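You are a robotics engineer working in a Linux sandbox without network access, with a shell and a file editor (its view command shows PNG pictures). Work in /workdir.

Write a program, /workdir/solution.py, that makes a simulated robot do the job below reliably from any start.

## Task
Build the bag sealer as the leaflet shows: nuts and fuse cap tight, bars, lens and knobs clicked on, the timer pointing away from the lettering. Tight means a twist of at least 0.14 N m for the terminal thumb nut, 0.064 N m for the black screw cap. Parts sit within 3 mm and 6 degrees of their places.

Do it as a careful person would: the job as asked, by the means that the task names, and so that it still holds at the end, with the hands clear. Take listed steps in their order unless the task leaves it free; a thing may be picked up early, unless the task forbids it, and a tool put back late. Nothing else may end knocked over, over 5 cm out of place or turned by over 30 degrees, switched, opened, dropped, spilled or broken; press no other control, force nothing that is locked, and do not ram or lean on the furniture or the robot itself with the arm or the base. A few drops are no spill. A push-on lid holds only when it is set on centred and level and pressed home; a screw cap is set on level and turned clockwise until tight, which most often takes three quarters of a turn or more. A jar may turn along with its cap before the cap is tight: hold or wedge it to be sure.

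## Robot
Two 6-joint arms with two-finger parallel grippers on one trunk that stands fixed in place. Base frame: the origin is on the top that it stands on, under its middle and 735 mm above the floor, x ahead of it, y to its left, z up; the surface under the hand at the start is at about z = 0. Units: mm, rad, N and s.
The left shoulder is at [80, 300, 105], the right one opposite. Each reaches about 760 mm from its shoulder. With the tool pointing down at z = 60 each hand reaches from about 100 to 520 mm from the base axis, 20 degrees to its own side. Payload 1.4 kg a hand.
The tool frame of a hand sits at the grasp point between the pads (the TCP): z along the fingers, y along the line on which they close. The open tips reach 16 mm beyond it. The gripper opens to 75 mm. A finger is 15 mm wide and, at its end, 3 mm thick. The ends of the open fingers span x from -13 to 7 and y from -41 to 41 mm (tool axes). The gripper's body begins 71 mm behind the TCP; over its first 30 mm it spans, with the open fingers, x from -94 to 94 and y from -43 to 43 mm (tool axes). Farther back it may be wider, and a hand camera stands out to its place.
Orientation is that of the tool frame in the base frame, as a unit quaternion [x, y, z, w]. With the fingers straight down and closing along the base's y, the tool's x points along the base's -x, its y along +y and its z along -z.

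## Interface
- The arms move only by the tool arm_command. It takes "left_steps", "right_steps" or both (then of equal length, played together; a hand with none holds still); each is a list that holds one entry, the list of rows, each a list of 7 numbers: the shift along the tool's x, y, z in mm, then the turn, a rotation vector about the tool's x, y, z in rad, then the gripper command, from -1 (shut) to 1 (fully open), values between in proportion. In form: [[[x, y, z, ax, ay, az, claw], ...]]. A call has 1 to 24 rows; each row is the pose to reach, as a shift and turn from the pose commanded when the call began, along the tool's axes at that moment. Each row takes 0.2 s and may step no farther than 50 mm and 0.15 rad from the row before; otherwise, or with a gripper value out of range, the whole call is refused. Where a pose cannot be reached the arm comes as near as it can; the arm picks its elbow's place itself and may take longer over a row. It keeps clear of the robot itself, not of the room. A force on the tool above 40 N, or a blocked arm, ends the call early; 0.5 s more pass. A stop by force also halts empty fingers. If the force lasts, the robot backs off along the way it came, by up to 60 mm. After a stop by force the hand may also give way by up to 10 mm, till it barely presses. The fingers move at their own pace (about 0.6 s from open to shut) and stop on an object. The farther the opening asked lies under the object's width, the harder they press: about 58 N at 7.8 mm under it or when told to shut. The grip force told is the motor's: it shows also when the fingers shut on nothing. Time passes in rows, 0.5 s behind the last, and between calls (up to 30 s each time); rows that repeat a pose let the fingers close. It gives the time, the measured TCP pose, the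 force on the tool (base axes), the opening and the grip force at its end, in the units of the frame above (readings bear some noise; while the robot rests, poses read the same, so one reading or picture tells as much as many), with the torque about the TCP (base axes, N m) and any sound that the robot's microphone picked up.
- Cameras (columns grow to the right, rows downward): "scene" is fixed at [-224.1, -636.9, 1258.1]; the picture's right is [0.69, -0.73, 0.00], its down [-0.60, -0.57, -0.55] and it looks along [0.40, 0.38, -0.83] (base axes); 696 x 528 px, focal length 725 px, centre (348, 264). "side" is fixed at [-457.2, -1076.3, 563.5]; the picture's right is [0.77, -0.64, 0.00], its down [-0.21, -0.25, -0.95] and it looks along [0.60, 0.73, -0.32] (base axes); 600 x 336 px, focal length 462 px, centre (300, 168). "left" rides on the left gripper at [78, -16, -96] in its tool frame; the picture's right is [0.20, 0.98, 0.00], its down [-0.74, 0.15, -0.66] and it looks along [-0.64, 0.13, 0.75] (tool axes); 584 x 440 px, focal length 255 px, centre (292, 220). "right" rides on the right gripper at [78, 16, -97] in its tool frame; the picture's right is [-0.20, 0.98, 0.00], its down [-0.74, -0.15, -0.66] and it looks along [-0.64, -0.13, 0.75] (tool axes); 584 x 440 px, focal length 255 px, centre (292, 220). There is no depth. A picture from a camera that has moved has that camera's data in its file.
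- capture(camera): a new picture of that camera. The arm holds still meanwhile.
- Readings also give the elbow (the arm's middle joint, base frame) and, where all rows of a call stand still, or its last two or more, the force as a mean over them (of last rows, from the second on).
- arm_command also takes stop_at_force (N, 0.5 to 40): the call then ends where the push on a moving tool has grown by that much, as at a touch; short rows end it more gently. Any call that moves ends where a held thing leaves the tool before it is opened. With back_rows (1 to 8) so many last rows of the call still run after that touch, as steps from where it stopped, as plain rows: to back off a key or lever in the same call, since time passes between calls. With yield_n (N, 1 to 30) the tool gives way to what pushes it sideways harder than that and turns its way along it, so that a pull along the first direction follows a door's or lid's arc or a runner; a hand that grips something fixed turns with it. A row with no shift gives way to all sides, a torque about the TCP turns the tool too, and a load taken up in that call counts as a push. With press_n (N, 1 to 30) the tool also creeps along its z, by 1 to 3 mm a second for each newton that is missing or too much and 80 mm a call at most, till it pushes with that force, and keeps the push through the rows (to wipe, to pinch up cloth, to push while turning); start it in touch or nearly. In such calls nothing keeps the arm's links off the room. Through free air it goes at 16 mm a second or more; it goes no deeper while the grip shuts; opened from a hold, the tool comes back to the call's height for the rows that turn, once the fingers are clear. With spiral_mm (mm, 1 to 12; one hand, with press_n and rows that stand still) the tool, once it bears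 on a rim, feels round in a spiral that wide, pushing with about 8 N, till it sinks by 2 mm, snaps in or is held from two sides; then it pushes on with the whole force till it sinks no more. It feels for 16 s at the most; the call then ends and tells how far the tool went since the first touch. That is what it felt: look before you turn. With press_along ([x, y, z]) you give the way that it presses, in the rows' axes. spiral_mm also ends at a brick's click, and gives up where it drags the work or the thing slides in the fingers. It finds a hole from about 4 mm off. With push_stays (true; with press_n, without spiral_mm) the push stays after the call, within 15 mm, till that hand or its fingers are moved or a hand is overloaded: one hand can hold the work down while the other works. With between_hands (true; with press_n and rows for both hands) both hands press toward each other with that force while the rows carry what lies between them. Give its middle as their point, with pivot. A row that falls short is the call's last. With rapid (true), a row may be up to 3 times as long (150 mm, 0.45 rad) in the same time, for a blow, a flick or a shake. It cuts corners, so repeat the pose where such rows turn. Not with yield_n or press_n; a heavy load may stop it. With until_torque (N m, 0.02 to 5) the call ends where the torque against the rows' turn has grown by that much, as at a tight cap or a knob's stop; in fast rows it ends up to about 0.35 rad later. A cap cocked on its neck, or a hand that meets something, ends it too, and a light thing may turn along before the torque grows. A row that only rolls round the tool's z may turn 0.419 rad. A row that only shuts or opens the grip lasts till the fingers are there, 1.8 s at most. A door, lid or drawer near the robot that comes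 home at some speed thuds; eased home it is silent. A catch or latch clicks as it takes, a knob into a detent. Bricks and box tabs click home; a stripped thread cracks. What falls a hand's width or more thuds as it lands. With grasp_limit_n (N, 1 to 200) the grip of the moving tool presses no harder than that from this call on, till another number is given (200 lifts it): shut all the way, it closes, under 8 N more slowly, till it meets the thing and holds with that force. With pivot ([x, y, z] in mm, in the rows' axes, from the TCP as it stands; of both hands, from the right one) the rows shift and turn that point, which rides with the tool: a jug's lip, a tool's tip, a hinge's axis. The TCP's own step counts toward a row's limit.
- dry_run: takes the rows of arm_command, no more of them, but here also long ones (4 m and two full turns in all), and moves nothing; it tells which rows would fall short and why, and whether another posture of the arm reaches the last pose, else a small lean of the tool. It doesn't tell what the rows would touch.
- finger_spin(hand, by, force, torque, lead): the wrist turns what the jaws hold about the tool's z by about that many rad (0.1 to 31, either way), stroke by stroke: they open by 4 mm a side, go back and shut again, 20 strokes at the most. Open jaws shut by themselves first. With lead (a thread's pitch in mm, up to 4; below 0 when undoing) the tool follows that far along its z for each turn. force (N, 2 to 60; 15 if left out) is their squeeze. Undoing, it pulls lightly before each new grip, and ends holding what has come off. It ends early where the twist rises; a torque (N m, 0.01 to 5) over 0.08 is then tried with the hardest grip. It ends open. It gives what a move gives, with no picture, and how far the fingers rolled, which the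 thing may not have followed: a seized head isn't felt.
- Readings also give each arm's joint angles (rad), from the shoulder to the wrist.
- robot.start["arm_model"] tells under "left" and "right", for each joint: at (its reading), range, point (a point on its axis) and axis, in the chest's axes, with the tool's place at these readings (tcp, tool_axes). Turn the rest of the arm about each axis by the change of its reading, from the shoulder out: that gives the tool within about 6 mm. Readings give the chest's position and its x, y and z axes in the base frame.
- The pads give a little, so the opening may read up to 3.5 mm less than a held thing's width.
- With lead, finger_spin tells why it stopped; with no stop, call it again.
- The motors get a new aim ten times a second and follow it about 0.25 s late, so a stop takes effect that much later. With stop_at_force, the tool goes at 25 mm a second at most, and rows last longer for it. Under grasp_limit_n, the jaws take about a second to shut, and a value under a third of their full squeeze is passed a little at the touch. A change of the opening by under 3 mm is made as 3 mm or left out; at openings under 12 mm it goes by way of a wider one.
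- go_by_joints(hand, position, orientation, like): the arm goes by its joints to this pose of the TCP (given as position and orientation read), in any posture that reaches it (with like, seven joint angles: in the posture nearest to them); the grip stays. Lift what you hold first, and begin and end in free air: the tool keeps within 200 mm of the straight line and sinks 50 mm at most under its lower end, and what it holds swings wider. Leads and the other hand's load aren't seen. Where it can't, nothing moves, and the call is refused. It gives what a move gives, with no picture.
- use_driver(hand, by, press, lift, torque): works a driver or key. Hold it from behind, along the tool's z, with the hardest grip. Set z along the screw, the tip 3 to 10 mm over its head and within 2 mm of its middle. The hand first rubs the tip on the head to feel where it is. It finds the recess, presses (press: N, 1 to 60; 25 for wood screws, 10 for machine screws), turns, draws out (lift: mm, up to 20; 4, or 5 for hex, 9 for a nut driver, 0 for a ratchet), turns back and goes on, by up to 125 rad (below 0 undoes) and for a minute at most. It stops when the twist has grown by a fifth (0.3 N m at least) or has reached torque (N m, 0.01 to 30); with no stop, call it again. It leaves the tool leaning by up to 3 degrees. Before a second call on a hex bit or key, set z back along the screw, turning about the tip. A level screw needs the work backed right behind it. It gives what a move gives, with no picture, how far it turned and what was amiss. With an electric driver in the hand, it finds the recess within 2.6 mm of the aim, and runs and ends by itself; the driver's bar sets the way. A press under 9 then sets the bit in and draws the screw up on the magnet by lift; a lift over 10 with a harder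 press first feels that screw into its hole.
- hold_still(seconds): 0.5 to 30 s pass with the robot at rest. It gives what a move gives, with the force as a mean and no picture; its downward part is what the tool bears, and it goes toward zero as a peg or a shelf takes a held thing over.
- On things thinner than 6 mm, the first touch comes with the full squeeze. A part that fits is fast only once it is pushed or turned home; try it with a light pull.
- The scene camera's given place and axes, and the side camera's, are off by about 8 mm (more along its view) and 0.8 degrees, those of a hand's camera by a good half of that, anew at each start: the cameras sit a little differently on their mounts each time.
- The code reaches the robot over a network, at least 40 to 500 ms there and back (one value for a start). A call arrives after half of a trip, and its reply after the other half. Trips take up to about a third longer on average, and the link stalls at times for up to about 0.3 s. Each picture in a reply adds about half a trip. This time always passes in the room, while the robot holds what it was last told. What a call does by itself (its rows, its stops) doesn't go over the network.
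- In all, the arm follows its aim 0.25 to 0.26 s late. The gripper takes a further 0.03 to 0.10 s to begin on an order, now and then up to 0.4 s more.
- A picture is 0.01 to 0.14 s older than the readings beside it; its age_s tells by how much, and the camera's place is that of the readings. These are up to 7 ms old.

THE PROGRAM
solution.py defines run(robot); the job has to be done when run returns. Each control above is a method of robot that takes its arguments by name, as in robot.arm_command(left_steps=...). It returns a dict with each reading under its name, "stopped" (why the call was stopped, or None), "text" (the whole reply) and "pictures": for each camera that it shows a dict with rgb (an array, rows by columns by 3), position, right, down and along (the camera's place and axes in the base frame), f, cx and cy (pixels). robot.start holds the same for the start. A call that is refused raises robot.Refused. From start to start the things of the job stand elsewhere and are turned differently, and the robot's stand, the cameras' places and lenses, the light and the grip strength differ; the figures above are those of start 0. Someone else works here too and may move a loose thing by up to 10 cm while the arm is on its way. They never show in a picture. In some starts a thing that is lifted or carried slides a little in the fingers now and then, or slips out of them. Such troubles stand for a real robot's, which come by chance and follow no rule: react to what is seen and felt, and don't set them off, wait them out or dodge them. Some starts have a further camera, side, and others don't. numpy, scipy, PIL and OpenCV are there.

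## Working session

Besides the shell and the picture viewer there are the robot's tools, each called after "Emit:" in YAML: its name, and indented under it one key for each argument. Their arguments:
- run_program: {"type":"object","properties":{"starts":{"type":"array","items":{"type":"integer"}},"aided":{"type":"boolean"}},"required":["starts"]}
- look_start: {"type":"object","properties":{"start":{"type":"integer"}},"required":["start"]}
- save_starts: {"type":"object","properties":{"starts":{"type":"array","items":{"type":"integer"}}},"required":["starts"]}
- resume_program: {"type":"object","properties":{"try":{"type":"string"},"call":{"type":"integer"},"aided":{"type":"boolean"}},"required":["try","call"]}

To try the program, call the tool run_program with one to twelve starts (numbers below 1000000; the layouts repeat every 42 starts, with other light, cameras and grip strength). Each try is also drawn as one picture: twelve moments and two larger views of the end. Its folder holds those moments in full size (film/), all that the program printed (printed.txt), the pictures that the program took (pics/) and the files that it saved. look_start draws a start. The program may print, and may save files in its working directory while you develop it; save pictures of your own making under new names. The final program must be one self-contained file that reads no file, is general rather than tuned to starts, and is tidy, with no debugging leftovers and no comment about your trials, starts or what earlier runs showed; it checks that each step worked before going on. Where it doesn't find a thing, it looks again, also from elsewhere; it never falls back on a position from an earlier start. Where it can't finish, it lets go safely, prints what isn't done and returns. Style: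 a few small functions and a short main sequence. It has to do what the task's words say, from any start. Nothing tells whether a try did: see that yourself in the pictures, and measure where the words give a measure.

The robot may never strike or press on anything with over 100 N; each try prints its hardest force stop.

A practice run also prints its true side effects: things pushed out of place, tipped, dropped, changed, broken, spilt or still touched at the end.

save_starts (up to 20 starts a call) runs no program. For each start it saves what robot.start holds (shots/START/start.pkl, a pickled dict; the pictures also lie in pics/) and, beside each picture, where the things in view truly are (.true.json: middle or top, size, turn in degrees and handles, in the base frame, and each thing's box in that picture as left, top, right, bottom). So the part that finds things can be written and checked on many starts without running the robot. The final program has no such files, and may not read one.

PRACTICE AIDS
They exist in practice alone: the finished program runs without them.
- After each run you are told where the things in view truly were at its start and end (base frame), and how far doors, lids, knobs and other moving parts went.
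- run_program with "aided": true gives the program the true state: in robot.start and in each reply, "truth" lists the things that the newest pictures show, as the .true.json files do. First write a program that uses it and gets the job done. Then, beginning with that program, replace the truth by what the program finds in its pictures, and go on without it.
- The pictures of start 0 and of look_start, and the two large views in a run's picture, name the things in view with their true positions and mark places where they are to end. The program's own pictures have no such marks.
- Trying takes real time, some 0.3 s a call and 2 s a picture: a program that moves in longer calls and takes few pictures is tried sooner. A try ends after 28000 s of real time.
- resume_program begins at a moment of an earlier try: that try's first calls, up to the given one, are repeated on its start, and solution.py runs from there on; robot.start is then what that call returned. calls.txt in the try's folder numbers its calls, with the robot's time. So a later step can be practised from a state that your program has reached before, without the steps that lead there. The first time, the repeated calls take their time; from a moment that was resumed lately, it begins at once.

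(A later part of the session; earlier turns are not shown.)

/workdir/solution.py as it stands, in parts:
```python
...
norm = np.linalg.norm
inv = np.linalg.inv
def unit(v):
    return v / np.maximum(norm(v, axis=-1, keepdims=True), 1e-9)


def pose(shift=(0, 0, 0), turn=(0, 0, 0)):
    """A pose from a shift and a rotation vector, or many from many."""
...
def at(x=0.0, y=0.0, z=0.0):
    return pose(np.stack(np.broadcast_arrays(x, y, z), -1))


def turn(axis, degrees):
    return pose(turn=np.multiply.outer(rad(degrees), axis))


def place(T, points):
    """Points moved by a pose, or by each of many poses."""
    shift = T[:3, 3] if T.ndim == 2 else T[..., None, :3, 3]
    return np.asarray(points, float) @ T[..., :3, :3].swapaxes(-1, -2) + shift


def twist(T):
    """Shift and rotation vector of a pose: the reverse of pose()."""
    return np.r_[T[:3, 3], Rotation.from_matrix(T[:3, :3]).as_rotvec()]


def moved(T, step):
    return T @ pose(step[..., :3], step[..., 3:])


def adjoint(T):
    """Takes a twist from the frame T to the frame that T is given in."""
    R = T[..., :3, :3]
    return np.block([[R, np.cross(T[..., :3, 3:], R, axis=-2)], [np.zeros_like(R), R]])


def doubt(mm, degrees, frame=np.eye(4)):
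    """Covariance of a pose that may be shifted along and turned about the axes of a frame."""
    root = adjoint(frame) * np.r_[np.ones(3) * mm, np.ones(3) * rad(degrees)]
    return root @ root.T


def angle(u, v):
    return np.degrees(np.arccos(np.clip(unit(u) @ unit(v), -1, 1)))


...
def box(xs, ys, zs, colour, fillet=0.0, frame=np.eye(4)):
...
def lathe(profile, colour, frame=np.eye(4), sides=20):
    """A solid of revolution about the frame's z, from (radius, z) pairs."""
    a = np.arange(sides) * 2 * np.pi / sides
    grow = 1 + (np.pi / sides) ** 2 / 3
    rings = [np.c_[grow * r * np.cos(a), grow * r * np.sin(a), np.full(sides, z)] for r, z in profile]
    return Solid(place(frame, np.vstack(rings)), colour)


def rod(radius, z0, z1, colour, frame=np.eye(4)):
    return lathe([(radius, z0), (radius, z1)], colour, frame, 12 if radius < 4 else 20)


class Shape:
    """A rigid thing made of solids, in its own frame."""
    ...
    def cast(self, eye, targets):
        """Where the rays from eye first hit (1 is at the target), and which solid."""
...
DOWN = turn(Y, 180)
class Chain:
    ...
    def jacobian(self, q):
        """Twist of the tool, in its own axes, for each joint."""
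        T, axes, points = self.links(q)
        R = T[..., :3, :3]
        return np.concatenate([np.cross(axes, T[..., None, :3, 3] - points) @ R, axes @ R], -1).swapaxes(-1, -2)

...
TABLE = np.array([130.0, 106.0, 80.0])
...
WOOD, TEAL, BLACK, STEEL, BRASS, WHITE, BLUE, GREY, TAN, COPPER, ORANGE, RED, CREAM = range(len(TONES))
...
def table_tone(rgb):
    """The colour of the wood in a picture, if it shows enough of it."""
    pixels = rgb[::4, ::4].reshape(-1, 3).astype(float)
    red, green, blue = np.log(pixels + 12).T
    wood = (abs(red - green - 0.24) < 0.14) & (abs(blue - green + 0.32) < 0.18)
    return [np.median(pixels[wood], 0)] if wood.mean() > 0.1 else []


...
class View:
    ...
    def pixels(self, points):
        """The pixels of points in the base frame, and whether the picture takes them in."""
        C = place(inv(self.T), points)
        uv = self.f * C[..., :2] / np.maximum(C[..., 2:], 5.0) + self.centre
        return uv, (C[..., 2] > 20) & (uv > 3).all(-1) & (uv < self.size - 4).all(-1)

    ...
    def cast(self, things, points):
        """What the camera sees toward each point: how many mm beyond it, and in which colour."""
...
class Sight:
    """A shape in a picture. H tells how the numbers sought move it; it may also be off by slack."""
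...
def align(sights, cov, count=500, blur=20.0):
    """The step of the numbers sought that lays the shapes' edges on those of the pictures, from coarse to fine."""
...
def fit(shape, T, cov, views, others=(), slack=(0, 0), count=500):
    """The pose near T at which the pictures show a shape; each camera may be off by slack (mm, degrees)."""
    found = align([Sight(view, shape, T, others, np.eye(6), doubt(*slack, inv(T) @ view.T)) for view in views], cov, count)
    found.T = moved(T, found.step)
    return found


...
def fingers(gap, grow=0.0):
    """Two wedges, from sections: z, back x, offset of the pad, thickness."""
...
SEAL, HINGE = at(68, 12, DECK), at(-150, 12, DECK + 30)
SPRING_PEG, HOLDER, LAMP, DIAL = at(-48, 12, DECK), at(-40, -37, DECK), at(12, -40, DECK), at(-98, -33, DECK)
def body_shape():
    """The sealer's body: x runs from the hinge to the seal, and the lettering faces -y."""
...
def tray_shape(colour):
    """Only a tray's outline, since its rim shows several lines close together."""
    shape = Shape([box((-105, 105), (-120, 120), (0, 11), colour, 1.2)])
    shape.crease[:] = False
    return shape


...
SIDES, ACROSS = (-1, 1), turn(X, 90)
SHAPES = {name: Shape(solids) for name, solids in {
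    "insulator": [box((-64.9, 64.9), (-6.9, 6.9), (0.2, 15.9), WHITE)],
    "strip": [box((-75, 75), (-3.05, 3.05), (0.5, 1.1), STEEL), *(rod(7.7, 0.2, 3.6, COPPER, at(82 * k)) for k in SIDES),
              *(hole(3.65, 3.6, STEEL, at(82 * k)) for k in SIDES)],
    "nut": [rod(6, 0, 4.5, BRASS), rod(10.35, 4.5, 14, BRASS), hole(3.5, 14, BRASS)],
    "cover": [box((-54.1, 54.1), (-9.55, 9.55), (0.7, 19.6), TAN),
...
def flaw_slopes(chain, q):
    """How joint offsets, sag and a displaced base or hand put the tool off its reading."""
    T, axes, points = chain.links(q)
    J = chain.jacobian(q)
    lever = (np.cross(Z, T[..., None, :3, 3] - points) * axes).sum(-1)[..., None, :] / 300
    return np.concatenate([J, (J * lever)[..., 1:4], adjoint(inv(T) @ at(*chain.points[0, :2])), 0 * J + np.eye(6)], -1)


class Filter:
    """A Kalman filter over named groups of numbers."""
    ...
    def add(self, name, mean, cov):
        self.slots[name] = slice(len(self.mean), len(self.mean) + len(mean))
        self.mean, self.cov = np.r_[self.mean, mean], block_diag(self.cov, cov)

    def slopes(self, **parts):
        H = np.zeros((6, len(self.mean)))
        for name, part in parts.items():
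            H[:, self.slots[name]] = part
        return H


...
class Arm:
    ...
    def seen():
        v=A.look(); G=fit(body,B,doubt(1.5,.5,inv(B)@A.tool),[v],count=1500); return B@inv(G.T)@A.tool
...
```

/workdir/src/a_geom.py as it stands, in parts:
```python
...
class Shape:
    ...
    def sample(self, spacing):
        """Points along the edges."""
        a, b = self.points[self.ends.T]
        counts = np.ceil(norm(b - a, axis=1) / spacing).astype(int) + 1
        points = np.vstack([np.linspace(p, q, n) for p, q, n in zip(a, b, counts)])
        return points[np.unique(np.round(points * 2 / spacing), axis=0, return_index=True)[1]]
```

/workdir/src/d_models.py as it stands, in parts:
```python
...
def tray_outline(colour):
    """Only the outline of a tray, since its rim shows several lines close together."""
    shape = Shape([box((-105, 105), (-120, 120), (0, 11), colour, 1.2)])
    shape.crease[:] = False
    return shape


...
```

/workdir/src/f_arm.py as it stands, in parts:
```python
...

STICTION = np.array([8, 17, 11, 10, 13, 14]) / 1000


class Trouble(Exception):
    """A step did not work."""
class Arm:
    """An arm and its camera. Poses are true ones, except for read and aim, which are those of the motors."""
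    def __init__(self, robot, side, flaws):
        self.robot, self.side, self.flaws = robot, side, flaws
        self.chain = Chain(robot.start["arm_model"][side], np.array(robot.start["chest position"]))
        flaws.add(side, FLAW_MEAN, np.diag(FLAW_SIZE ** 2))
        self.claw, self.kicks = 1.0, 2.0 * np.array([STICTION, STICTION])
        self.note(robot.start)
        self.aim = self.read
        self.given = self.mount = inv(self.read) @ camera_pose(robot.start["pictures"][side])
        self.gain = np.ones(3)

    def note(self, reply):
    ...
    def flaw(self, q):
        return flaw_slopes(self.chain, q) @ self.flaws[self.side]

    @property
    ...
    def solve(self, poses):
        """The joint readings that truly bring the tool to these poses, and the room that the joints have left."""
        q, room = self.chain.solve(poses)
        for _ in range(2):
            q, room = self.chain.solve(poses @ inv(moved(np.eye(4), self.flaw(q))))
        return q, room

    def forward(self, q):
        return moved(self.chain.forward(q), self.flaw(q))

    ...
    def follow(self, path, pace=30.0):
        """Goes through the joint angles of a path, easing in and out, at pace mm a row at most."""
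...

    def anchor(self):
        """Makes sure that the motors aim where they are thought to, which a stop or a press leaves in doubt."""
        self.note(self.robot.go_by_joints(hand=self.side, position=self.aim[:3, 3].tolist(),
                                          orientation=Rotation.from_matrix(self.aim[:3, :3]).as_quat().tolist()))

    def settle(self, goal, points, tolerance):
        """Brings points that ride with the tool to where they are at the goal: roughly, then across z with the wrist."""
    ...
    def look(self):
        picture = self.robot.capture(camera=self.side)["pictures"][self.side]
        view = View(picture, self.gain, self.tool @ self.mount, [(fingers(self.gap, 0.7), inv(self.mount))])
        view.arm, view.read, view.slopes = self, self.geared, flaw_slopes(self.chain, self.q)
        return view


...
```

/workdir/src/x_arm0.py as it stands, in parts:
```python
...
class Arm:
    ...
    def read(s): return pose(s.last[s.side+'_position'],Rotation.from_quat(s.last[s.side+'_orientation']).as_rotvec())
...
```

View /workdir/tmp/m.png

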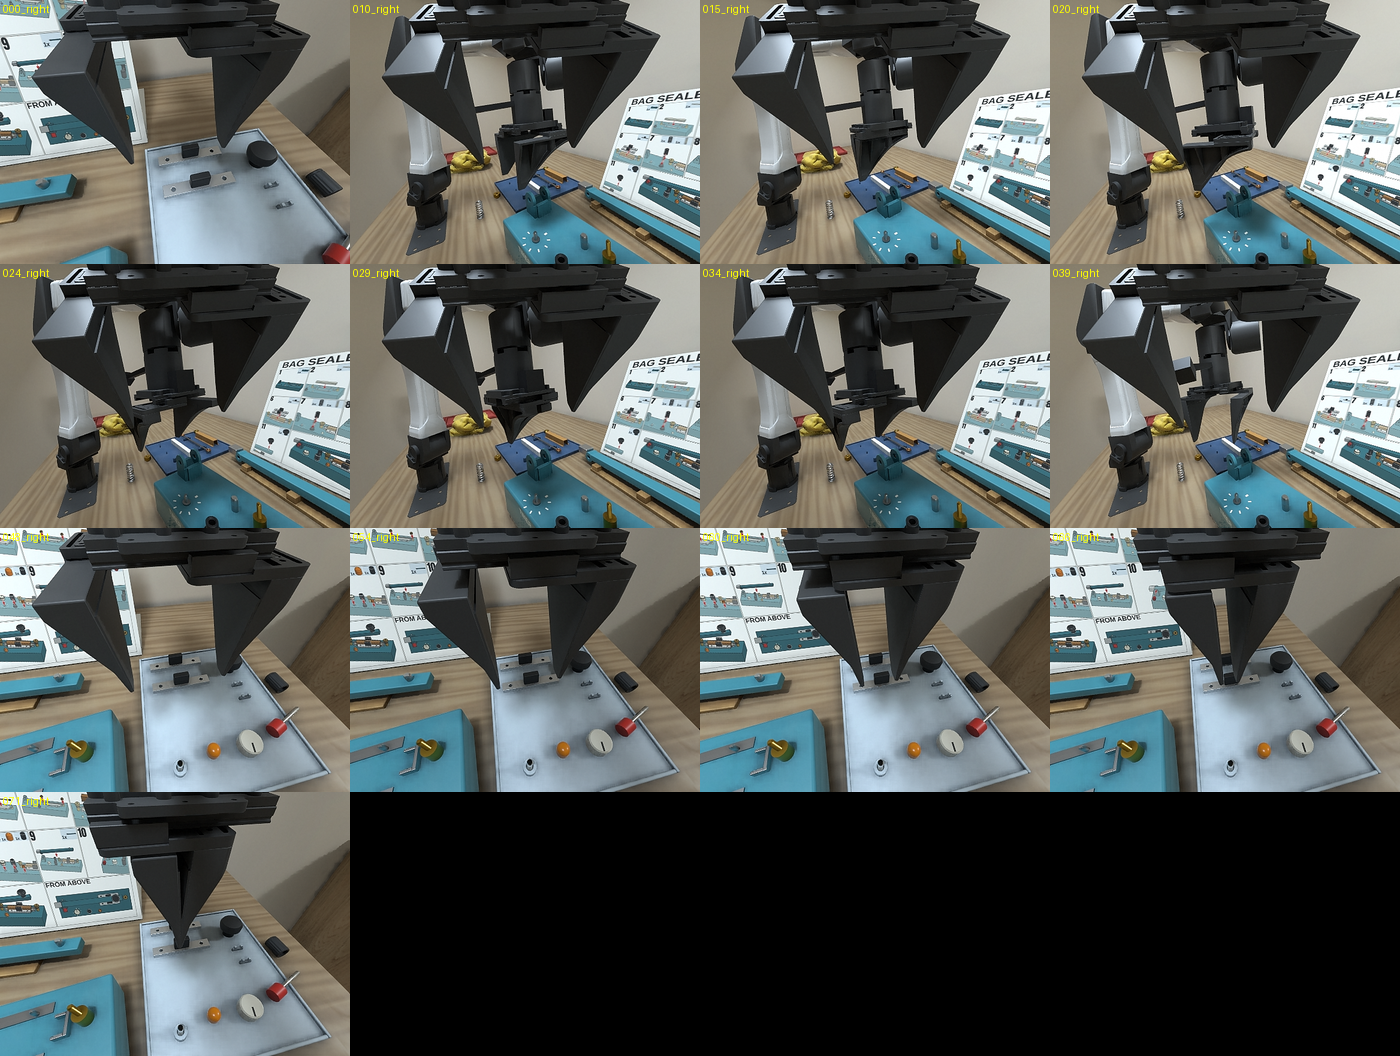

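```bash
cd /workdir && cat > src/g_plan.py <<'E'


# ---------------------------------------------------------------- the parts, how each may be held, and where it goes

@dataclass(eq=False)
class Thing:
    name: str
    shape: Shape
    T: np.ndarray = None


@dataclass
class Grip:
    """A point of a part between the pads, the hand's pose on the part, and the part's width there."""
    contact: np.ndarray
    tool: np.ndarray
    width: float
    cost: float
    final: bool


class Part(Thing):
    """
    seat: its place on the body. depth: how far above that it first meets the body. turns: its symmetry about z.
    holds: (x, z, width, roll) of the places to grip it by; those with a roll serve only to turn it over.
    """

    def __init__(self, name, seat, depth, turns, holds, squeeze, push=0.0, twist=0.0):
        super().__init__(name, SHAPES[name])
        self.seat, self.depth, self.squeeze, self.push, self.twist = seat, depth, squeeze, push, twist
        self.points = self.shape.sample(5)
        self.middle = (self.shape.points.min(0) + self.shape.points.max(0)) / 2
        self.round = np.ptp(self.shape.points[:, 0]) < 90
        self.symmetries = turn(Z, np.arange(turns) * 360 / turns)
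        self.grips = []
        spins = [0] if turns > 1 else range(0, 360, 15 if self.round else 180)
        tilts = np.arange(-30, 31, 7.5) if name == "lever" else np.arange(-180, 180, 7.5)
        for (k, (x, z, width, *roll)), spin, inset in itertools.product(enumerate(holds), spins, (7, 11, 13)):
            tools = at(x, 0, z) @ turn(Z, spin + sum(roll)) @ turn(Y, tilts + 180) @ at(1, 0, -inset)
            cost = 0.25 * (k > 0) + 0.3 * (inset > 7) + 1.2 * (inset > 11)
            self.grips += [Grip(np.array([x, 0, z]), tool, width, cost, not roll) for tool in tools]


def parts():
    """The parts in the leaflet's order."""
    along = lambda z, width, *xs: [(x, z, width) for x in xs]
    lever = HINGE @ turn(Y, -9.5)
    return [Part("insulator", SEAL, 6.4, 2, along(10.5, 14, 0, -22, 22), 30),
            Part("strip", SEAL @ at(0, 0, 22), 10.2, 2, along(0.8, 6, 0, -25, 25, -64, 64), 15),
            *(Part("nut", SEAL @ at(82 * k, 0, 19.3), 12.9, 24, [(0, 10, 20.7)], 30, twist=0.14) for k in SIDES),
            Part("cover", SEAL, 16.8, 2, along(13.5, 19, 0, -20, 20), 15),
            *(Part("bar", SEAL @ at(0, 18.8 * k, 1.4), 9.8, 2, [(0, 25, 9.4), (0, 23, 25.4, 90)], 58, push=20) for k in (1, -1)),
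            Part("spring", SPRING_PEG, 17.7, 24, [(0, 31, 17)], 15),
            Part("fuse", HOLDER @ at(0, 0, 2), 17.2, 24, [(0, 27, 6)], 15),
            Part("timer", DIAL @ at(0, 0, 1.8), 10.8, 1, [(0, 11, 28)], 58, push=20),
            Part("lens", LAMP, 8.8, 24, [(0, 7.5, 15.5)], 40, push=20),
            Part("cap", HOLDER @ at(0, 0, 5.2), 28, 24, [(0, 20, 23)], 30, twist=0.064),
            Part("lever", lever, 25, 1, along(3.5, 25.4, 60, 40, 85), 58),
            Part("pin", HINGE @ at(0, -19.6) @ ACROSS, 46, 24, [(0, 11, 17.4)], 58, push=20),
            Part("knob", lever @ at(262, 0, 10.5), 12, 24, [(0, 26, 39)], 58, push=20)]


# ---------------------------------------------------------------- free room

BULK = Shape([*(box((-94, 94), (y, y + 21.5), (-101, -71), BLACK) for y in (-43, 0, 21.5)), box((-94, 100), (-55, 55), (-130, -101), BLACK),
              lathe([(30, -225), (62, -190), (62, -145)], BLACK, at(-44), 8)]).sample(14)


@functools.cache
def finger_points(gap):
    return fingers(gap).sample(3.5)


class Ground:
    """The heights of the things on the table, in cells of 1 mm."""
    corner, size = np.array([-150, -750]), np.array([950, 1550])

    def __init__(self, things):
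        self.grown = {0: np.zeros(self.size, np.float32)}
        for thing in things:
            for solid in thing.shape.solids:
                ends = place(thing.T, solid.points)[:, :2] - self.corner
                (x0, y0), (x1, y1) = np.clip([ends.min(0) - 1, ends.max(0) + 2], 0, self.size).astype(int)
                a, b, c, d = np.float32(solid.planes @ inv(thing.T) @ at(*self.corner)).T[..., None, None]
                x, y = np.ogrid[x0:x1, y0:y1]
                level = -(a * np.float32(x) + b * np.float32(y) + d) / np.where(abs(c) < 1e-4, 1e-4, c)
                upper = c.ravel() > -1e-4
                top, cells = level[upper].min(0), self.grown[0][x0:x1, y0:y1]
                np.maximum(cells, np.where(top >= level[~upper].max(0), top, 0), out=cells)

    def gap(self, points, margin):
        """How high the lowest of the points is over all that lies within the margin of it."""
        if margin not in self.grown:
            self.grown[margin] = cv2.dilate(self.grown[0], np.ones((2 * margin + 1,) * 2, np.uint8))
        cells = np.clip(points[..., :2] - self.corner + 0.5, 0, self.size - 1).astype(int)
        return (points[..., 2] - self.grown[margin][cells[..., 0], cells[..., 1]]).min(-1)

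    def clearance(self, tools, gap, margin, load=np.zeros((0, 3))):
        """By how much the hand and its load keep the margin at each of the poses."""
        points, bulk = np.vstack([finger_points(round(gap)), load]), max(margin, 7)
        return np.minimum(self.gap(place(tools, points), margin) - margin, self.gap(place(tools, BULK), bulk) - bulk)

    def opening(self, tool, width):
        """The widest useful opening of the fingers round something this wide."""
        return next((width + extra for extra in (16, 12, 9) if self.clearance(tool, width + extra, 2) > -1), width + 6)


# ---------------------------------------------------------------- choosing grips and ways

def effort(arm, tools, ground, width):
    """How awkward each pose is for a hand that opens round something this wide; endless where it cannot be taken."""
    lean = np.degrees(np.arccos(np.clip(-tools[..., 2, 2], -1, 1)))
    cost = (lean / 30) ** 2 + (tools[..., 2, 1] / 0.25) ** 2
    good = (lean < 62) & (abs(tools[..., 2, 1]) < 0.6)
    if good.any():
        room = arm.chain.solve(tools[good] @ inv(moved(np.eye(4), arm.flaw(arm.chain.zero))))[1]
        cost[good] += (0.25 / np.maximum(room, 0.01)) ** 2
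        good[good] = room > 0.09
    if good.any():
        tight = np.minimum(ground.clearance(tools[good], width, 1), ground.clearance(tools[good], width + 6, 1))
        cost[good] += 1.5 * (ground.clearance(tools[good], width + 12, 3) < -1) + 0.7 * (tight < 1.5)
        good[good] = tight > 0
    return np.where(good, cost, np.inf)


def options(arm, part, T, ground):
    """For each of a part's grips: which of its symmetric poses at T suits the arm best, and at what cost."""
    poses = T @ part.symmetries
    tools, widths = poses @ np.array([grip.tool for grip in part.grips])[:, None], np.array([grip.width for grip in part.grips])
    cost = np.zeros(tools.shape[:2])
    for width in set(widths):
        cost[widths == width] = effort(arm, tools[widths == width], ground, width)
    return poses[cost.argmin(1)], cost.min(1) + [grip.cost for grip in part.grips]
E
python3 - <<'E'
import re
s=open('/workdir/src/f_arm.py').read()
s=s.replace('''STICTION = np.array([8, 17, 11, 10, 13, 14]) / 1000
''','''STICTION = np.array([8, 17, 11, 10, 13, 14]) / 1000
UP = np.array([0, -1.0, 0, 0, 0, 0])
''')
s=s.replace('''        self.gain = np.ones(3)
''','''        self.gain, self.offset = np.ones(3), np.zeros(6)
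        self.load = self.hold = self.grip = None
''')
s=s.replace('''        return flaw_slopes(self.chain, q) @ self.flaws[self.side]
''','''        return flaw_slopes(self.chain, q) @ self.flaws[self.side] + self.offset
''')
s=s.replace('''    def anchor(self):''','''    def open(self, gap):
        self.claw = min(1.0, 2 * gap / 75 - 1)
        self.send([self.aim])

    def shut(self, force):
        self.claw = -1.0
        self.send([self.aim], grasp_limit_n=force)

    def raised(self, tool, height):
        """The joint angles that lift a pose: straight up where the arm can, else by the shoulder."""
        q, room = self.solve(np.array([at(0, 0, height) @ tool, tool]))
        return q[0] if room[0] > 0.06 else self.swung(tool, height)

    def swung(self, tool, height):
        return self.solve(tool)[0][0] + UP * height / norm(tool[:2, 3] - self.chain.points[0, :2])

    def creep(self, goal, pace=5.0):
        """Goes a short way to these joint angles, leading each joint past its friction."""
        change = goal - self.chain.solve(self.geared)[0][0]
        change *= abs(change) > 0.002
        rows = int(max(norm(self.chain.jacobian(self.q)[:3] @ change) / pace, abs(change).max() / 0.05)) + 1
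        start, lead = self.chain.solve(self.read)[0][0], np.sign(change) * STICTION
        ramp = start + lead + np.outer(np.r_[1:rows + 1, rows] / rows, change)
        return self.send(self.chain.forward(np.vstack([ramp, start + change])))

    def anchor(self):''')
open('/workdir/src/f_arm.py','w').write(s)
E
cat > src/h_cell.py <<'E'


# ---------------------------------------------------------------- the work cell

SURVEY = [(0, 340, 175, 9, 0), (0, 430, 150, 13, 0), (25, 430, 150, 13, 0), (40, 340, 175, 9, 0), (15, 340, 175, 9, 0),
          (35, 230, 175, 5, 0), (30, 180, 165, 3, 100), (-10, 230, 175, 5, 0), (-30, 180, 165, 3, -100), (-55, 230, 175, 5, 0),
          (-70, 330, 175, 9, 0), (-45, 340, 175, 9, 0), (-30, 430, 150, 13, 0), (-15, 340, 175, 9, 0)]
PARKED = (25, 300, 175, 9, 0)


def posture(arm, outward, radius, height, pitch, roll):
    """Joint angles for a hand that is swung outward from straight ahead, mirrored for the right arm."""
    k = 1 if arm.side == "left" else -1
    T = at(*arm.chain.points[0, :2]) @ turn(Z, outward * k) @ at(radius, 0, height) @ turn(Y, -pitch) @ turn(Z, roll * k) @ DOWN
    return arm.chain.solve(T)[0][0]


class Cell:
    """The two arms and all that is known to be on the table."""

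    def __init__(self, robot):
        self.flaws = Filter()
        self.arms = [Arm(robot, side, self.flaws) for side in ("left", "right")]
        self.body, self.parts = Thing("body", body_shape()), parts()
        self.trays = [Thing("tray", tray_shape(colour)) for colour in (BLUE, GREY)]
        self.outlines = [tray_outline(colour) for colour in (BLUE, GREY)]
        posts = [rod(55, 0, 900, BLACK, at(30, -20)), *(rod(45, 0, 300, BLACK, at(*arm.chain.points[0, :2])) for arm in self.arms)]
        self.obstacles = [Thing("posts", Shape(posts), np.eye(4))]
        self.views = []

    def things(self, *but):
        return [thing for thing in (self.body, *self.trays, *self.parts) if thing.T is not None and thing not in but]

    def scenery(self, *but):
        return [(thing.shape, thing.T) for thing in self.things(*but)]

    def ground(self, *but):
        return Ground(self.things(*but) + self.obstacles)

    def survey(self):
        """Looks over the table with each hand, and finds each camera's colour cast and place on its hand."""
        for arm in self.arms:
            arm.anchor()
            arm.open(75)
            arm.follow([posture(arm, *PARKED)])
        for arm in self.arms:
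            views = []
            for stop in SURVEY:
                arm.follow([posture(arm, *stop)], 45)
                views.append(arm.look())
            arm.follow([posture(arm, *PARKED)], 45)
            arm.gain = TABLE / np.median([tone for view in views for tone in table_tone(view.rgb)], 0)
            for view in views:
                view.rgb *= arm.gain
                view.T, view.near = arm.given, []
            arm.mount = inv(fit(fingers(75), np.eye(4), doubt((2.5, 2.9, 6), 0.4, arm.given), views[::4]).T) @ arm.given
            for view in views:
                view.near = [(fingers(75, 0.7), inv(arm.mount))]
            self.views += views
        self.place_views()

    def place_views(self):
        for view in self.views:
            view.tool = moved(view.read, view.slopes @ self.flaws[view.arm.side])
            view.T = view.tool @ view.arm.mount

    def calibrate(self):
        """Finds the flaws of both arms together with the places of the body and the trays."""
        marks = dict(zip(("body", "blue", "grey"), zip([self.body, *self.trays], [self.body.shape, *self.outlines])))
        for name in marks:
            self.flaws.add(name, np.zeros(6), doubt((8, 8, 0.01), (0.001, 0.001, 2)))
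        for blur in (20, 5):
            sights = []
            for view, (name, (thing, shape)) in itertools.product(self.views, marks.items()):
                if view.pixels(place(thing.T, shape.points))[1].mean() > 0.2:
                    frame = inv(thing.T) @ view.tool
                    H = self.flaws.slopes(**{name: np.eye(6), view.arm.side: -adjoint(frame) @ view.slopes})
                    others = [(other.shape, other.T) for other, _ in marks.values() if other is not thing]
                    sights.append(Sight(view, shape, thing.T, others, H, doubt(0.3, 0.12, frame)))
            found = align(sights, self.flaws.cov, 400, blur)
            self.flaws.mean += found.step
            for name, (thing, _) in marks.items():
                thing.T = moved(thing.T, found.step[self.flaws.slots[name]])
            self.place_views()
        log('calibrated', found.support)

    def travel(self, arm, goal):
        """Goes to these joint angles, with the shoulder raised on the way as far as the things on the table ask."""
        ground, start = self.ground(), arm.chain.solve(arm.aim)[0][0]
        load = place(arm.hold, arm.load.points) if arm.load else np.zeros((0, 3))
        arm.offset = np.zeros(6)
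        for lifts in sorted(itertools.product((0, 0.1, 0.2, 0.35, 0.5, 0.7), repeat=2), key=sum):
            path = np.array([start, goal]) + np.outer(lifts, UP)
            if ground.clearance(arm.forward(np.linspace(*path, 40)), arm.gap, 16, load).min() > 0:
                return arm.follow([q for q, lift in zip(path, lifts) if lift] + [goal])
        raise Trouble(f"the {arm.side} arm has no free way")

    def approach(self, arm, tool, least):
        """Goes to where the hand is safely above a pose, the other hand out of the way. Gives that height."""
        other = self.arms[arm is self.arms[0]]
        if abs(other.q - posture(other, *PARKED)).max() > 0.1:
            self.travel(other, posture(other, *PARKED))
        ground, load = self.ground(), place(arm.hold, arm.load.points) if arm.load else np.zeros((0, 3))
        height = next((h for h in range(least, 140, 10) if ground.clearance(arm.forward(arm.raised(tool, h)), arm.gap, 10, load) > 4), 140)
        self.travel(arm, arm.raised(tool, height))
        return height

    def locate(self, arm):
        """Takes a picture and corrects the hand's pose by how the body shows in it."""
        view, body, tool = arm.look(), self.body, arm.tool
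        others = self.scenery(body) + ([(arm.load.shape, tool @ arm.hold)] if arm.load else [])
        found = fit(body.shape, body.T, doubt(1.5, 0.5, inv(body.T) @ tool), [view], others, count=1500)
        change = twist(inv(tool) @ body.T @ inv(found.T) @ tool)
        log('    locate %.2f %d'%(found.support,found.points), change*DEG)
        arm.offset = arm.offset + change
        view.T = arm.tool @ arm.mount
        return view

    def measure(self, arm, view):
        """Finds how the part sits in the fingers."""
        part, tool = arm.load, arm.tool
        frame = inv(arm.taken) @ pose(place(arm.taken, arm.grip.contact))
        found = fit(part.shape, tool @ arm.taken, doubt((1, 0.2, 1), (1, 2, 0.7), frame), [view], self.scenery())
        arm.hold = inv(tool) @ found.T
        log('    measure %.2f %d'%(found.support,found.points), adjoint(inv(frame))@found.step*DEG)
        snap(view,[(part.shape,found.T),(self.body.shape,self.body.T)],'m_'+part.name)
E
cat > src/j_move.py <<'E'


# ---------------------------------------------------------------- taking a part

def clamped(part, grip, hold):
    """How a part that lies between the open fingers will sit once they have shut on it."""
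    axis = hold[:3, 2] if part.round else hold[:3, :3] @ grip.tool[:3, 1]
    wanted = unit(axis * [1, 0, 1]) if part.round else Y
    contact = place(hold, grip.contact)
    return pose(contact * [1, 0, 1], np.cross(axis, wanted)) @ pose(-contact) @ hold


def handles(part, hold, points):
    """Points of the part, in the tool's frame, that have to be in place: one for a round part, else two."""
    return place(hold, np.add(points, [[0, 0, 0]] if part.round else [[-60, 0, 0], [60, 0, 0]]))


def pick(cell, arm, part, grip):
    arm.open(cell.ground(part).opening(part.T @ grip.tool, grip.width))
    height, known = cell.approach(arm, part.T @ grip.tool, 35), part.T
    for height in [*range(height, 30, -25), 22, 10, 0]:
        goal = arm.raised(part.T @ grip.tool, height)
        arm.creep(goal)
        if height <= 22:
            arm.settle(arm.forward(goal), handles(part, inv(grip.tool), grip.contact), 1.0)
        view = arm.look()
        spin = 0.01 if len(part.symmetries) > 2 else 2
        found = fit(part.shape, known, doubt((2, 2, 0.5), (0.4, 0.4, spin), inv(known) @ pose(place(known, part.middle))), [view], cell.scenery(part))
        log('    see h%d %.2f %d'%(height,found.support,found.points), twist(inv(known)@found.T)*DEG, 'miss', twist(inv(arm.tool)@found.T@grip.tool)*DEG)
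        part.T = found.T
    snap(view,[(part.shape,part.T)],'p_'+part.name)
    arm.hold = arm.taken = clamped(part, grip, inv(arm.tool) @ part.T)
    arm.shut(part.squeeze)
    log('  gap', arm.gap, 'width', grip.width, arm.reply[arm.side+'_grasp_force'], sound(arm))
    arm.load, arm.grip, part.T = part, grip, None
    arm.creep(arm.raised(arm.tool, 25))
    cell.measure(arm, arm.look())


def release(cell, arm):
    part, tool = arm.load, arm.tool
    part.T, arm.load = tool @ arm.hold, None
    arm.open(min(cell.ground(part).opening(tool, arm.grip.width), arm.grip.width + 12))
    arm.creep(arm.raised(tool, 25))


# ---------------------------------------------------------------- putting a part in its place

def line_up(cell, arm, entry, height):
    """Brings the part to where lowering the shoulder alone takes it to the entry."""
    part = arm.load
    for _ in range(4):
        cell.measure(arm, cell.locate(arm))
        goal, points = arm.forward(arm.swung(entry @ inv(arm.hold), height)), handles(part, arm.hold, [0, 0, 0])
        miss = place(goal, points) - place(arm.tool, points)
        log('  miss', miss.ravel(), 'tilt %.1f'%angle(goal[:3,2],arm.tool[:3,2]), 't', arm.reply['t'])
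        if norm(miss[:, :2], axis=1).max() < 0.45 and abs(miss[:, 2]).max() < 2.5:
            return
        arm.settle(goal, points, 0.3)


def lower(arm, height):
    """Lowers the hand by the shoulder alone, so that friction keeps the other joints where they are."""
    aim, q = arm.chain.solve(np.array([arm.aim, arm.read]))[0]
    rows = int(height / 2) + 1
    path = np.tile(aim, (rows, 1))
    path[:, 1] = q[1] + STICTION[1] + np.arange(1, rows + 1) / rows * height / norm(arm.read[:2, 3] - arm.chain.points[0, :2])
    arm.send(arm.chain.forward(path))
E
cat > src/x_log.py <<'E'
import pickle,time,re
LOG=open('log.txt','w')
np.set_printoptions(suppress=True,linewidth=200,precision=2)
def log(*a): print(*a,file=LOG,flush=True)
DEG=np.r_[1,1,1,57.3,57.3,57.3]
SNAPS=[0]
def snap(view,items,name):
    SNAPS[0]+=1
    pickle.dump(dict(rgb=cv2.imencode('.jpg',np.clip(view.rgb,0,255).astype(np.uint8)[...,::-1],[1,95])[1],T=view.T,items=[([k for k,s in SHAPES.items() if s is sh] or ['body'])[0:1]+[T] for sh,T in items],gap=view.arm.gap,mount=view.arm.mount),open('s%03d_%s.pkl'%(SNAPS[0],name),'wb'))
def sound(arm):
    keys=('t','left_','right_','chest')
    return ' | '.join(l for l in arm.reply['text'].split('\n') if l and not re.match(r'(t:|left_|right_|chest)',l))
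E
cat > src/x_truth.py <<'E'
NAMES={'insulator':'white insulator bar','strip':'heating strip','nut':'terminal thumb nut','cover':'brown non-stick cover','bar':'clamp bar','spring':'return spring','fuse':'fuse','timer':'white timer knob','lens':'orange lamp lens','cap':'black screw cap','lever':'sealer arm','pin':'red hinge pin','knob':'black push knob'}
def guess(part,t,sign=1):
    C=at(*t['centre'])@turn(Z,t['yaw'])
    R=turn(X,90+sign*t['tilt']) if part.name=='pin' else turn(X,sign*t['tilt'])
    return C@R@pose(-part.middle)
TRUTH={}
def watch(robot):
    cap=robot.capture
    def take(T):
        for t in T: TRUTH[(t['name'],round(t['centre'][0]/8),round(t['centre'][1]/8))]=t
    take(robot.start['truth'])
    def capture(**k):
        r=cap(**k); take(r.get('truth',[])); robot.truth=r.get('truth',[]); return r
    robot.capture=capture
def from_truth(cell):
    get=lambda n:[t for t in TRUTH.values() if t['name']==n]; flat=lambda t:at(*t['centre'][:2])@turn(Z,t['yaw'])
    cell.body.T=flat(get('sealer body')[0]); cell.trays[0].T=flat(get('heating strip')[0])@at(0,-32); cell.trays[1].T=flat(get('fuse')[0])@at(65,80)
    cell.calibrate(); seen={}
    for p in cell.parts:
        k=seen[p.name]=seen.get(p.name,-1)+1; t=get(NAMES[p.name])[k]; best=None
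        G=[guess(p,t)]
        if t['tilt']>2 or p.name=='pin':
            C=at(*t['centre']); G=[C@turn(Z,y)@turn(X,t['tilt']+90*(p.name=='pin'))@pose(-p.middle) for y in (np.arange(0,360,30) if p.round else t['yaw']+np.array([0,180]))]
        for T in G:
            V=sorted([v for v in cell.views if v.pixels(T[:3,3])[1] and v.cast(cell.scenery(),place(T,p.middle[None]))[0][0]>-1],key=lambda v:norm(v.T[:3,3]-T[:3,3]))[:5]
            F=fit(p.shape,T,doubt(2,12 if len(G)>2 else 1,pose(p.middle)),V,cell.scenery(),slack=(.5,.15),count=200)
            if best is None or F.support>best.support: best=F
        p.T=best.T; log(p.name,'%.2f'%best.support,place(p.T,p.middle),t['centre'],'tilt %.0f'%angle(p.T[:3,2],Z),t['tilt'])
def true_of(robot,part,B):
    L=[t for t in robot.truth if t['name']==NAMES[part.name]]; b=[t for t in robot.truth if t['name']=='sealer body']
    if b: B=at(*b[0]['centre'][:2])@turn(Z,b[0]['yaw'])
    want=place(B@part.seat,part.middle)
    if not L: return None
    t=min(L,key=lambda t:norm(t['centre']-want)); return (t['centre']-want)@B[:3,:3],t['tilt'],(t['yaw']-np.degrees(np.arctan2(B[1,0],B[0,0]))+180)%360-180
E
cat > src/e4.py <<'E'
REC=[]
def run(robot):
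    watch(robot); cell=Cell(robot); cell.survey(); from_truth(cell); log('t',cell.arms[0].reply['t'],cell.arms[1].reply['t'],'cpu',time.process_time())
    note=Arm.note
    def rec(s,r):
        note(s,r); s.pending=True
    send=Arm.send
    def send2(s,*a,**k):
        ok=send(s,*a,**k); r=s.reply; R=s.read[:3,:3]
        REC.append((s.side,s.q,s.lag,s.chain.jacobian(s.q).T@np.r_[np.array(r[s.side+'_wrist_force'])@R,1000*np.array(r[s.side+'_wrist_torque'])@R]))
        if sound(s): log('      >>',sound(s))
        return ok
    Arm.send=send2
    try:
      for part in cell.parts[:3]:
        seat=cell.body.T@part.seat; G=cell.ground(part); best=[]
        for arm in cell.arms:
            a,ca=options(arm,part,part.T,G); b,cb=options(arm,part,seat@at(0,0,6*(part.name=='nut')),G); k=(ca+cb).argmin(); best.append((ca[k]+cb[k],arm,part.grips[k],a[k],b[k]@at(0,0,-6*(part.name=='nut'))))
        cost,arm,grip,part.T,seat=min(best,key=lambda b:b[0]); log('==',part.name,arm.side,'cost %.1f'%cost,grip.contact,'tilt %.0f'%angle(grip.tool[:3,2],-Z),'t',arm.reply['t'])
        pick(cell,arm,part,grip)
        entry=seat@at(0,0,part.depth); h=cell.approach(arm,entry@inv(arm.hold),25)
        for h in [*range(h,15,-20),6]:
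            arm.creep(arm.swung(entry@inv(arm.hold),h) if h==6 else arm.raised(entry@inv(arm.hold),h))
        line_up(cell,arm,entry,5)
        st=lambda:log('  at',twist(inv(seat)@arm.tool@arm.hold)*DEG,arm.reply[arm.side+'_wrist_force'])
        st(); lower(arm,9); st()
        arm.creep(arm.solve(seat@inv(arm.hold))[0][0],2); st()
        if part.name=='nut':
            cell.locate(arm); log('  true',true_of(robot,part,cell.body.T))
            for k in range(4):
                arm.note(robot.finger_spin(hand=arm.side,by=6.0,force=20,torque=0.2,lead=0.8)); arm.aim=arm.read; log('  spin',sound(arm),arm.gap,arm.reply['t']); st()
                cell.locate(arm); log('  true',true_of(robot,part,cell.body.T))
            arm.anchor()
        release(cell,arm); v=cell.locate(arm); snap(v,[(part.shape,part.T)],'r_'+part.name); log('  true',true_of(robot,part,cell.body.T))
    finally:
        pickle.dump(REC,open('rec.pkl','wb')); log('cpu',time.process_time())
E
cat > mk.sh <<'E'
#!/bin/bash
cd /workdir/src; f=""; for n in a_geom b_kin c_see d_models e_cal f_arm g_plan h_cell i_find j_move x_log x_truth "$@"; do [ -f $n.py ] && f="$f $n.py"; done; cat $f > ../solution.py; python3 -m py_compile ../solution.py
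E
chmod +x mk.sh; ./mk.sh e4
```

```text
(no output)
```

Emit:
run_program:
  starts: [1,3,9]
  aided: true

```text
start 1: the program ran to its end; ended at 505 s after 241 calls; force stops 0; side effects: none; picture: runs/018_start1/film.png
truly, at the start (base frame, mm): sealer body middle [238.0, 60.0, 53.0], turned -115.0 degrees; white insulator bar middle [343.0, 398.0, 14.0], turned -91.0 degrees; heating strip middle [397.0, 396.0, 17.0], turned -91.0 degrees; brown non-stick cover middle [449.0, 395.0, 16.0], turned -91.0 degrees; return spring middle [259.0, 378.0, 27.0], turned -177.0 degrees; sealer arm middle [421.0, 110.0, 31.0], turned -81.0 degrees; red hinge pin middle [365.0, -349.0, 15.0], turned -7.0 degrees; terminal thumb nut middle [470.0, 314.0, 13.0], turned 84.0 degrees; terminal thumb nut middle [269.0, 491.0, 13.0], turned -137.0 degrees; clamp bar middle [405.0, -220.0, 21.0], turned -90.0 degrees; clamp bar middle [453.0, -220.0, 21.0], turned -90.0 degrees; black push knob middle [440.0, -315.0, 23.0], turned -90.0 degrees; black screw cap middle [218.0, -200.0, 12.0], turned 180.0 degrees; orange lamp lens middle [288.0, -333.0, 14.0], turned -27.0 degrees; white timer knob middle [344.0, -189.0, 15.0], turned -135.0 degrees; sealer fittings tray middle [365.0, -255.0, 9.0], turned -90.0 degrees
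truly, at the end (base frame, mm): sealer body middle [238.0, 60.0, 53.0], turned -115.0 degrees; white insulator bar middle [219.0, -7.0, 70.0], turned 65.0 degrees; heating strip middle [408.0, 286.0, 48.0], turned -129.0 degrees; brown non-stick cover middle [445.0, 255.0, 57.0], turned -131.0 degrees; sealer arm middle [392.0, 11.0, 13.0], turned -80.0 degrees; red hinge pin middle [365.0, -350.0, 15.0], turned -7.0 degrees; terminal thumb nut middle [255.0, 68.0, 94.0], turned 16.0 degrees; clamp bar middle [405.0, -221.0, 21.0], turned -90.0 degrees; clamp bar middle [453.0, -221.0, 21.0], turned -90.0 degrees; black push knob middle [440.0, -316.0, 23.0], turned -90.0 degrees; black screw cap middle [218.0, -200.0, 12.0], turned 180.0 degrees; orange lamp lens middle [288.0, -334.0, 14.0], turned -27.0 degrees; white timer knob middle [344.0, -190.0, 15.0], turned -135.0 degrees; arm rest middle [422.0, 121.0, 10.0], turned -81.0 degrees; sealer fittings tray middle [365.0, -256.0, 9.0], turned -90.0 degrees; sealer parts tray middle [389.0, 308.0, 33.0], turned -128.0 degrees

start 3: the program ran to its end; ended at 521 s after 279 calls; force stops 0; side effects: none; picture: runs/018_start3/film.png
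truly, at the start (base frame, mm): sealer body middle [315.0, 116.0, 53.0], turned -94.0 degrees; white insulator bar middle [343.0, 435.0, 14.0], turned -90.0 degrees; heating strip middle [397.0, 435.0, 17.0], turned -90.0 degrees; brown non-stick cover middle [449.0, 435.0, 16.0], turned -90.0 degrees; return spring middle [139.0, 406.0, 21.0], turned -42.0 degrees; sealer arm middle [438.0, 95.0, 31.0], turned -95.0 degrees; red hinge pin middle [280.0, -247.0, 15.0], turned 120.0 degrees; fuse middle [285.0, -140.0, 22.0], turned -90.0 degrees; terminal thumb nut middle [228.0, 509.0, 7.0], turned -61.0 degrees; terminal thumb nut middle [341.0, 551.0, 9.0], turned -168.0 degrees; clamp bar middle [392.0, -184.0, 13.0], turned 92.0 degrees; clamp bar middle [453.0, -170.0, 21.0], turned -90.0 degrees; black push knob middle [431.0, -278.0, 23.0], turned 92.0 degrees; black screw cap middle [297.0, -185.0, 18.0], turned -122.0 degrees; orange lamp lens middle [285.0, -293.0, 14.0], turned 176.0 degrees; white timer knob middle [340.0, -121.0, 15.0], turned 155.0 degrees
truly, at the end (base frame, mm): sealer body middle [315.0, 116.0, 53.0], turned -94.0 degrees; white insulator bar middle [322.0, 48.0, 70.0], turned 86.0 degrees; heating strip middle [321.0, 48.0, 80.0], turned 86.0 degrees; brown non-stick cover middle [449.0, 435.0, 16.0], turned -90.0 degrees; return spring middle [139.0, 406.0, 21.0], turned -42.0 degrees; sealer arm middle [438.0, 95.0, 31.0], turned -95.0 degrees; red hinge pin middle [280.0, -247.0, 15.0], turned 120.0 degrees; fuse middle [285.0, -140.0, 22.0], turned -90.0 degrees; terminal thumb nut middle [328.0, 129.0, 94.0], turned 138.0 degrees; terminal thumb nut middle [341.0, 551.0, 9.0], turned -168.0 degrees; clamp bar middle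 [392.0, -184.0, 13.0], turned 92.0 degrees; clamp bar middle [453.0, -170.0, 21.0], turned -90.0 degrees; black push knob middle [431.0, -278.0, 23.0], turned 92.0 degrees; black screw cap middle [297.0, -185.0, 18.0], turned -122.0 degrees; orange lamp lens middle [285.0, -293.0, 14.0], turned 176.0 degrees; white timer knob middle [340.0, -121.0, 15.0], turned 155.0 degrees

start 9: the program ran to its end; ended at 496 s after 202 calls; force stops 0; side effects: none; picture: runs/018_start9/film.png
truly, at the start (base frame, mm): sealer body middle [248.0, 74.0, 53.0], turned -86.0 degrees; white insulator bar middle [346.0, 400.0, 14.0], turned -90.0 degrees; heating strip middle [400.0, 401.0, 17.0], turned -90.0 degrees; brown non-stick cover middle [453.0, 375.0, 16.0], turned 74.0 degrees; return spring middle [200.0, 322.0, 21.0], turned -178.0 degrees; sealer arm middle [399.0, 65.0, 31.0], turned -99.0 degrees; red hinge pin middle [335.0, -354.0, 14.0], turned 33.0 degrees; terminal thumb nut middle [261.0, 475.0, 13.0], turned 96.0 degrees; terminal thumb nut middle [293.0, 400.0, 13.0], turned -90.0 degrees; clamp bar middle [405.0, -220.0, 21.0], turned -90.0 degrees; clamp bar middle [453.0, -220.0, 21.0], turned -90.0 degrees; black push knob middle [440.0, -315.0, 23.0], turned -90.0 degrees; black screw cap middle [346.0, -268.0, 18.0], turned 87.0 degrees; orange lamp lens middle [192.0, -219.0, 8.0], turned 105.0 degrees; white timer knob middle [343.0, -215.0, 15.0], turned -90.0 degrees; sealer fittings tray middle [365.0, -255.0, 9.0], turned -90.0 degrees
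truly, at the end (base frame, mm): sealer body middle [248.0, 74.0, 53.0], turned -86.0 degrees; white insulator bar middle [265.0, 8.0, 70.0], turned 94.0 degrees; heating strip middle [266.0, 7.0, 80.0], turned 94.0 degrees; brown non-stick cover middle [453.0, 375.0, 16.0], turned 74.0 degrees; return spring middle [200.0, 322.0, 21.0], turned -178.0 degrees; sealer arm middle [399.0, 65.0, 31.0], turned -99.0 degrees; red hinge pin middle [335.0, -354.0, 14.0], turned 33.0 degrees; fuse middle [285.0, -190.0, 22.0], turned -90.0 degrees; terminal thumb nut middle [259.0, 89.0, 94.0], turned -51.0 degrees; terminal thumb nut middle [293.0, 400.0, 13.0], turned -89.0 degrees; clamp bar middle [405.0, -220.0, 21.0], turned -90.0 degrees; clamp bar middle [453.0, -220.0, 21.0], turned -90.0 degrees; black push knob middle [440.0, -315.0, 23.0], turned -90.0 degrees; black screw cap middle [346.0, -268.0, 18.0], turned 87.0 degrees; orange lamp lens middle [192.0, -219.0, 8.0], turned 105.0 degrees; white timer knob middle [343.0, -215.0, 15.0], turned -90.0 degrees
```

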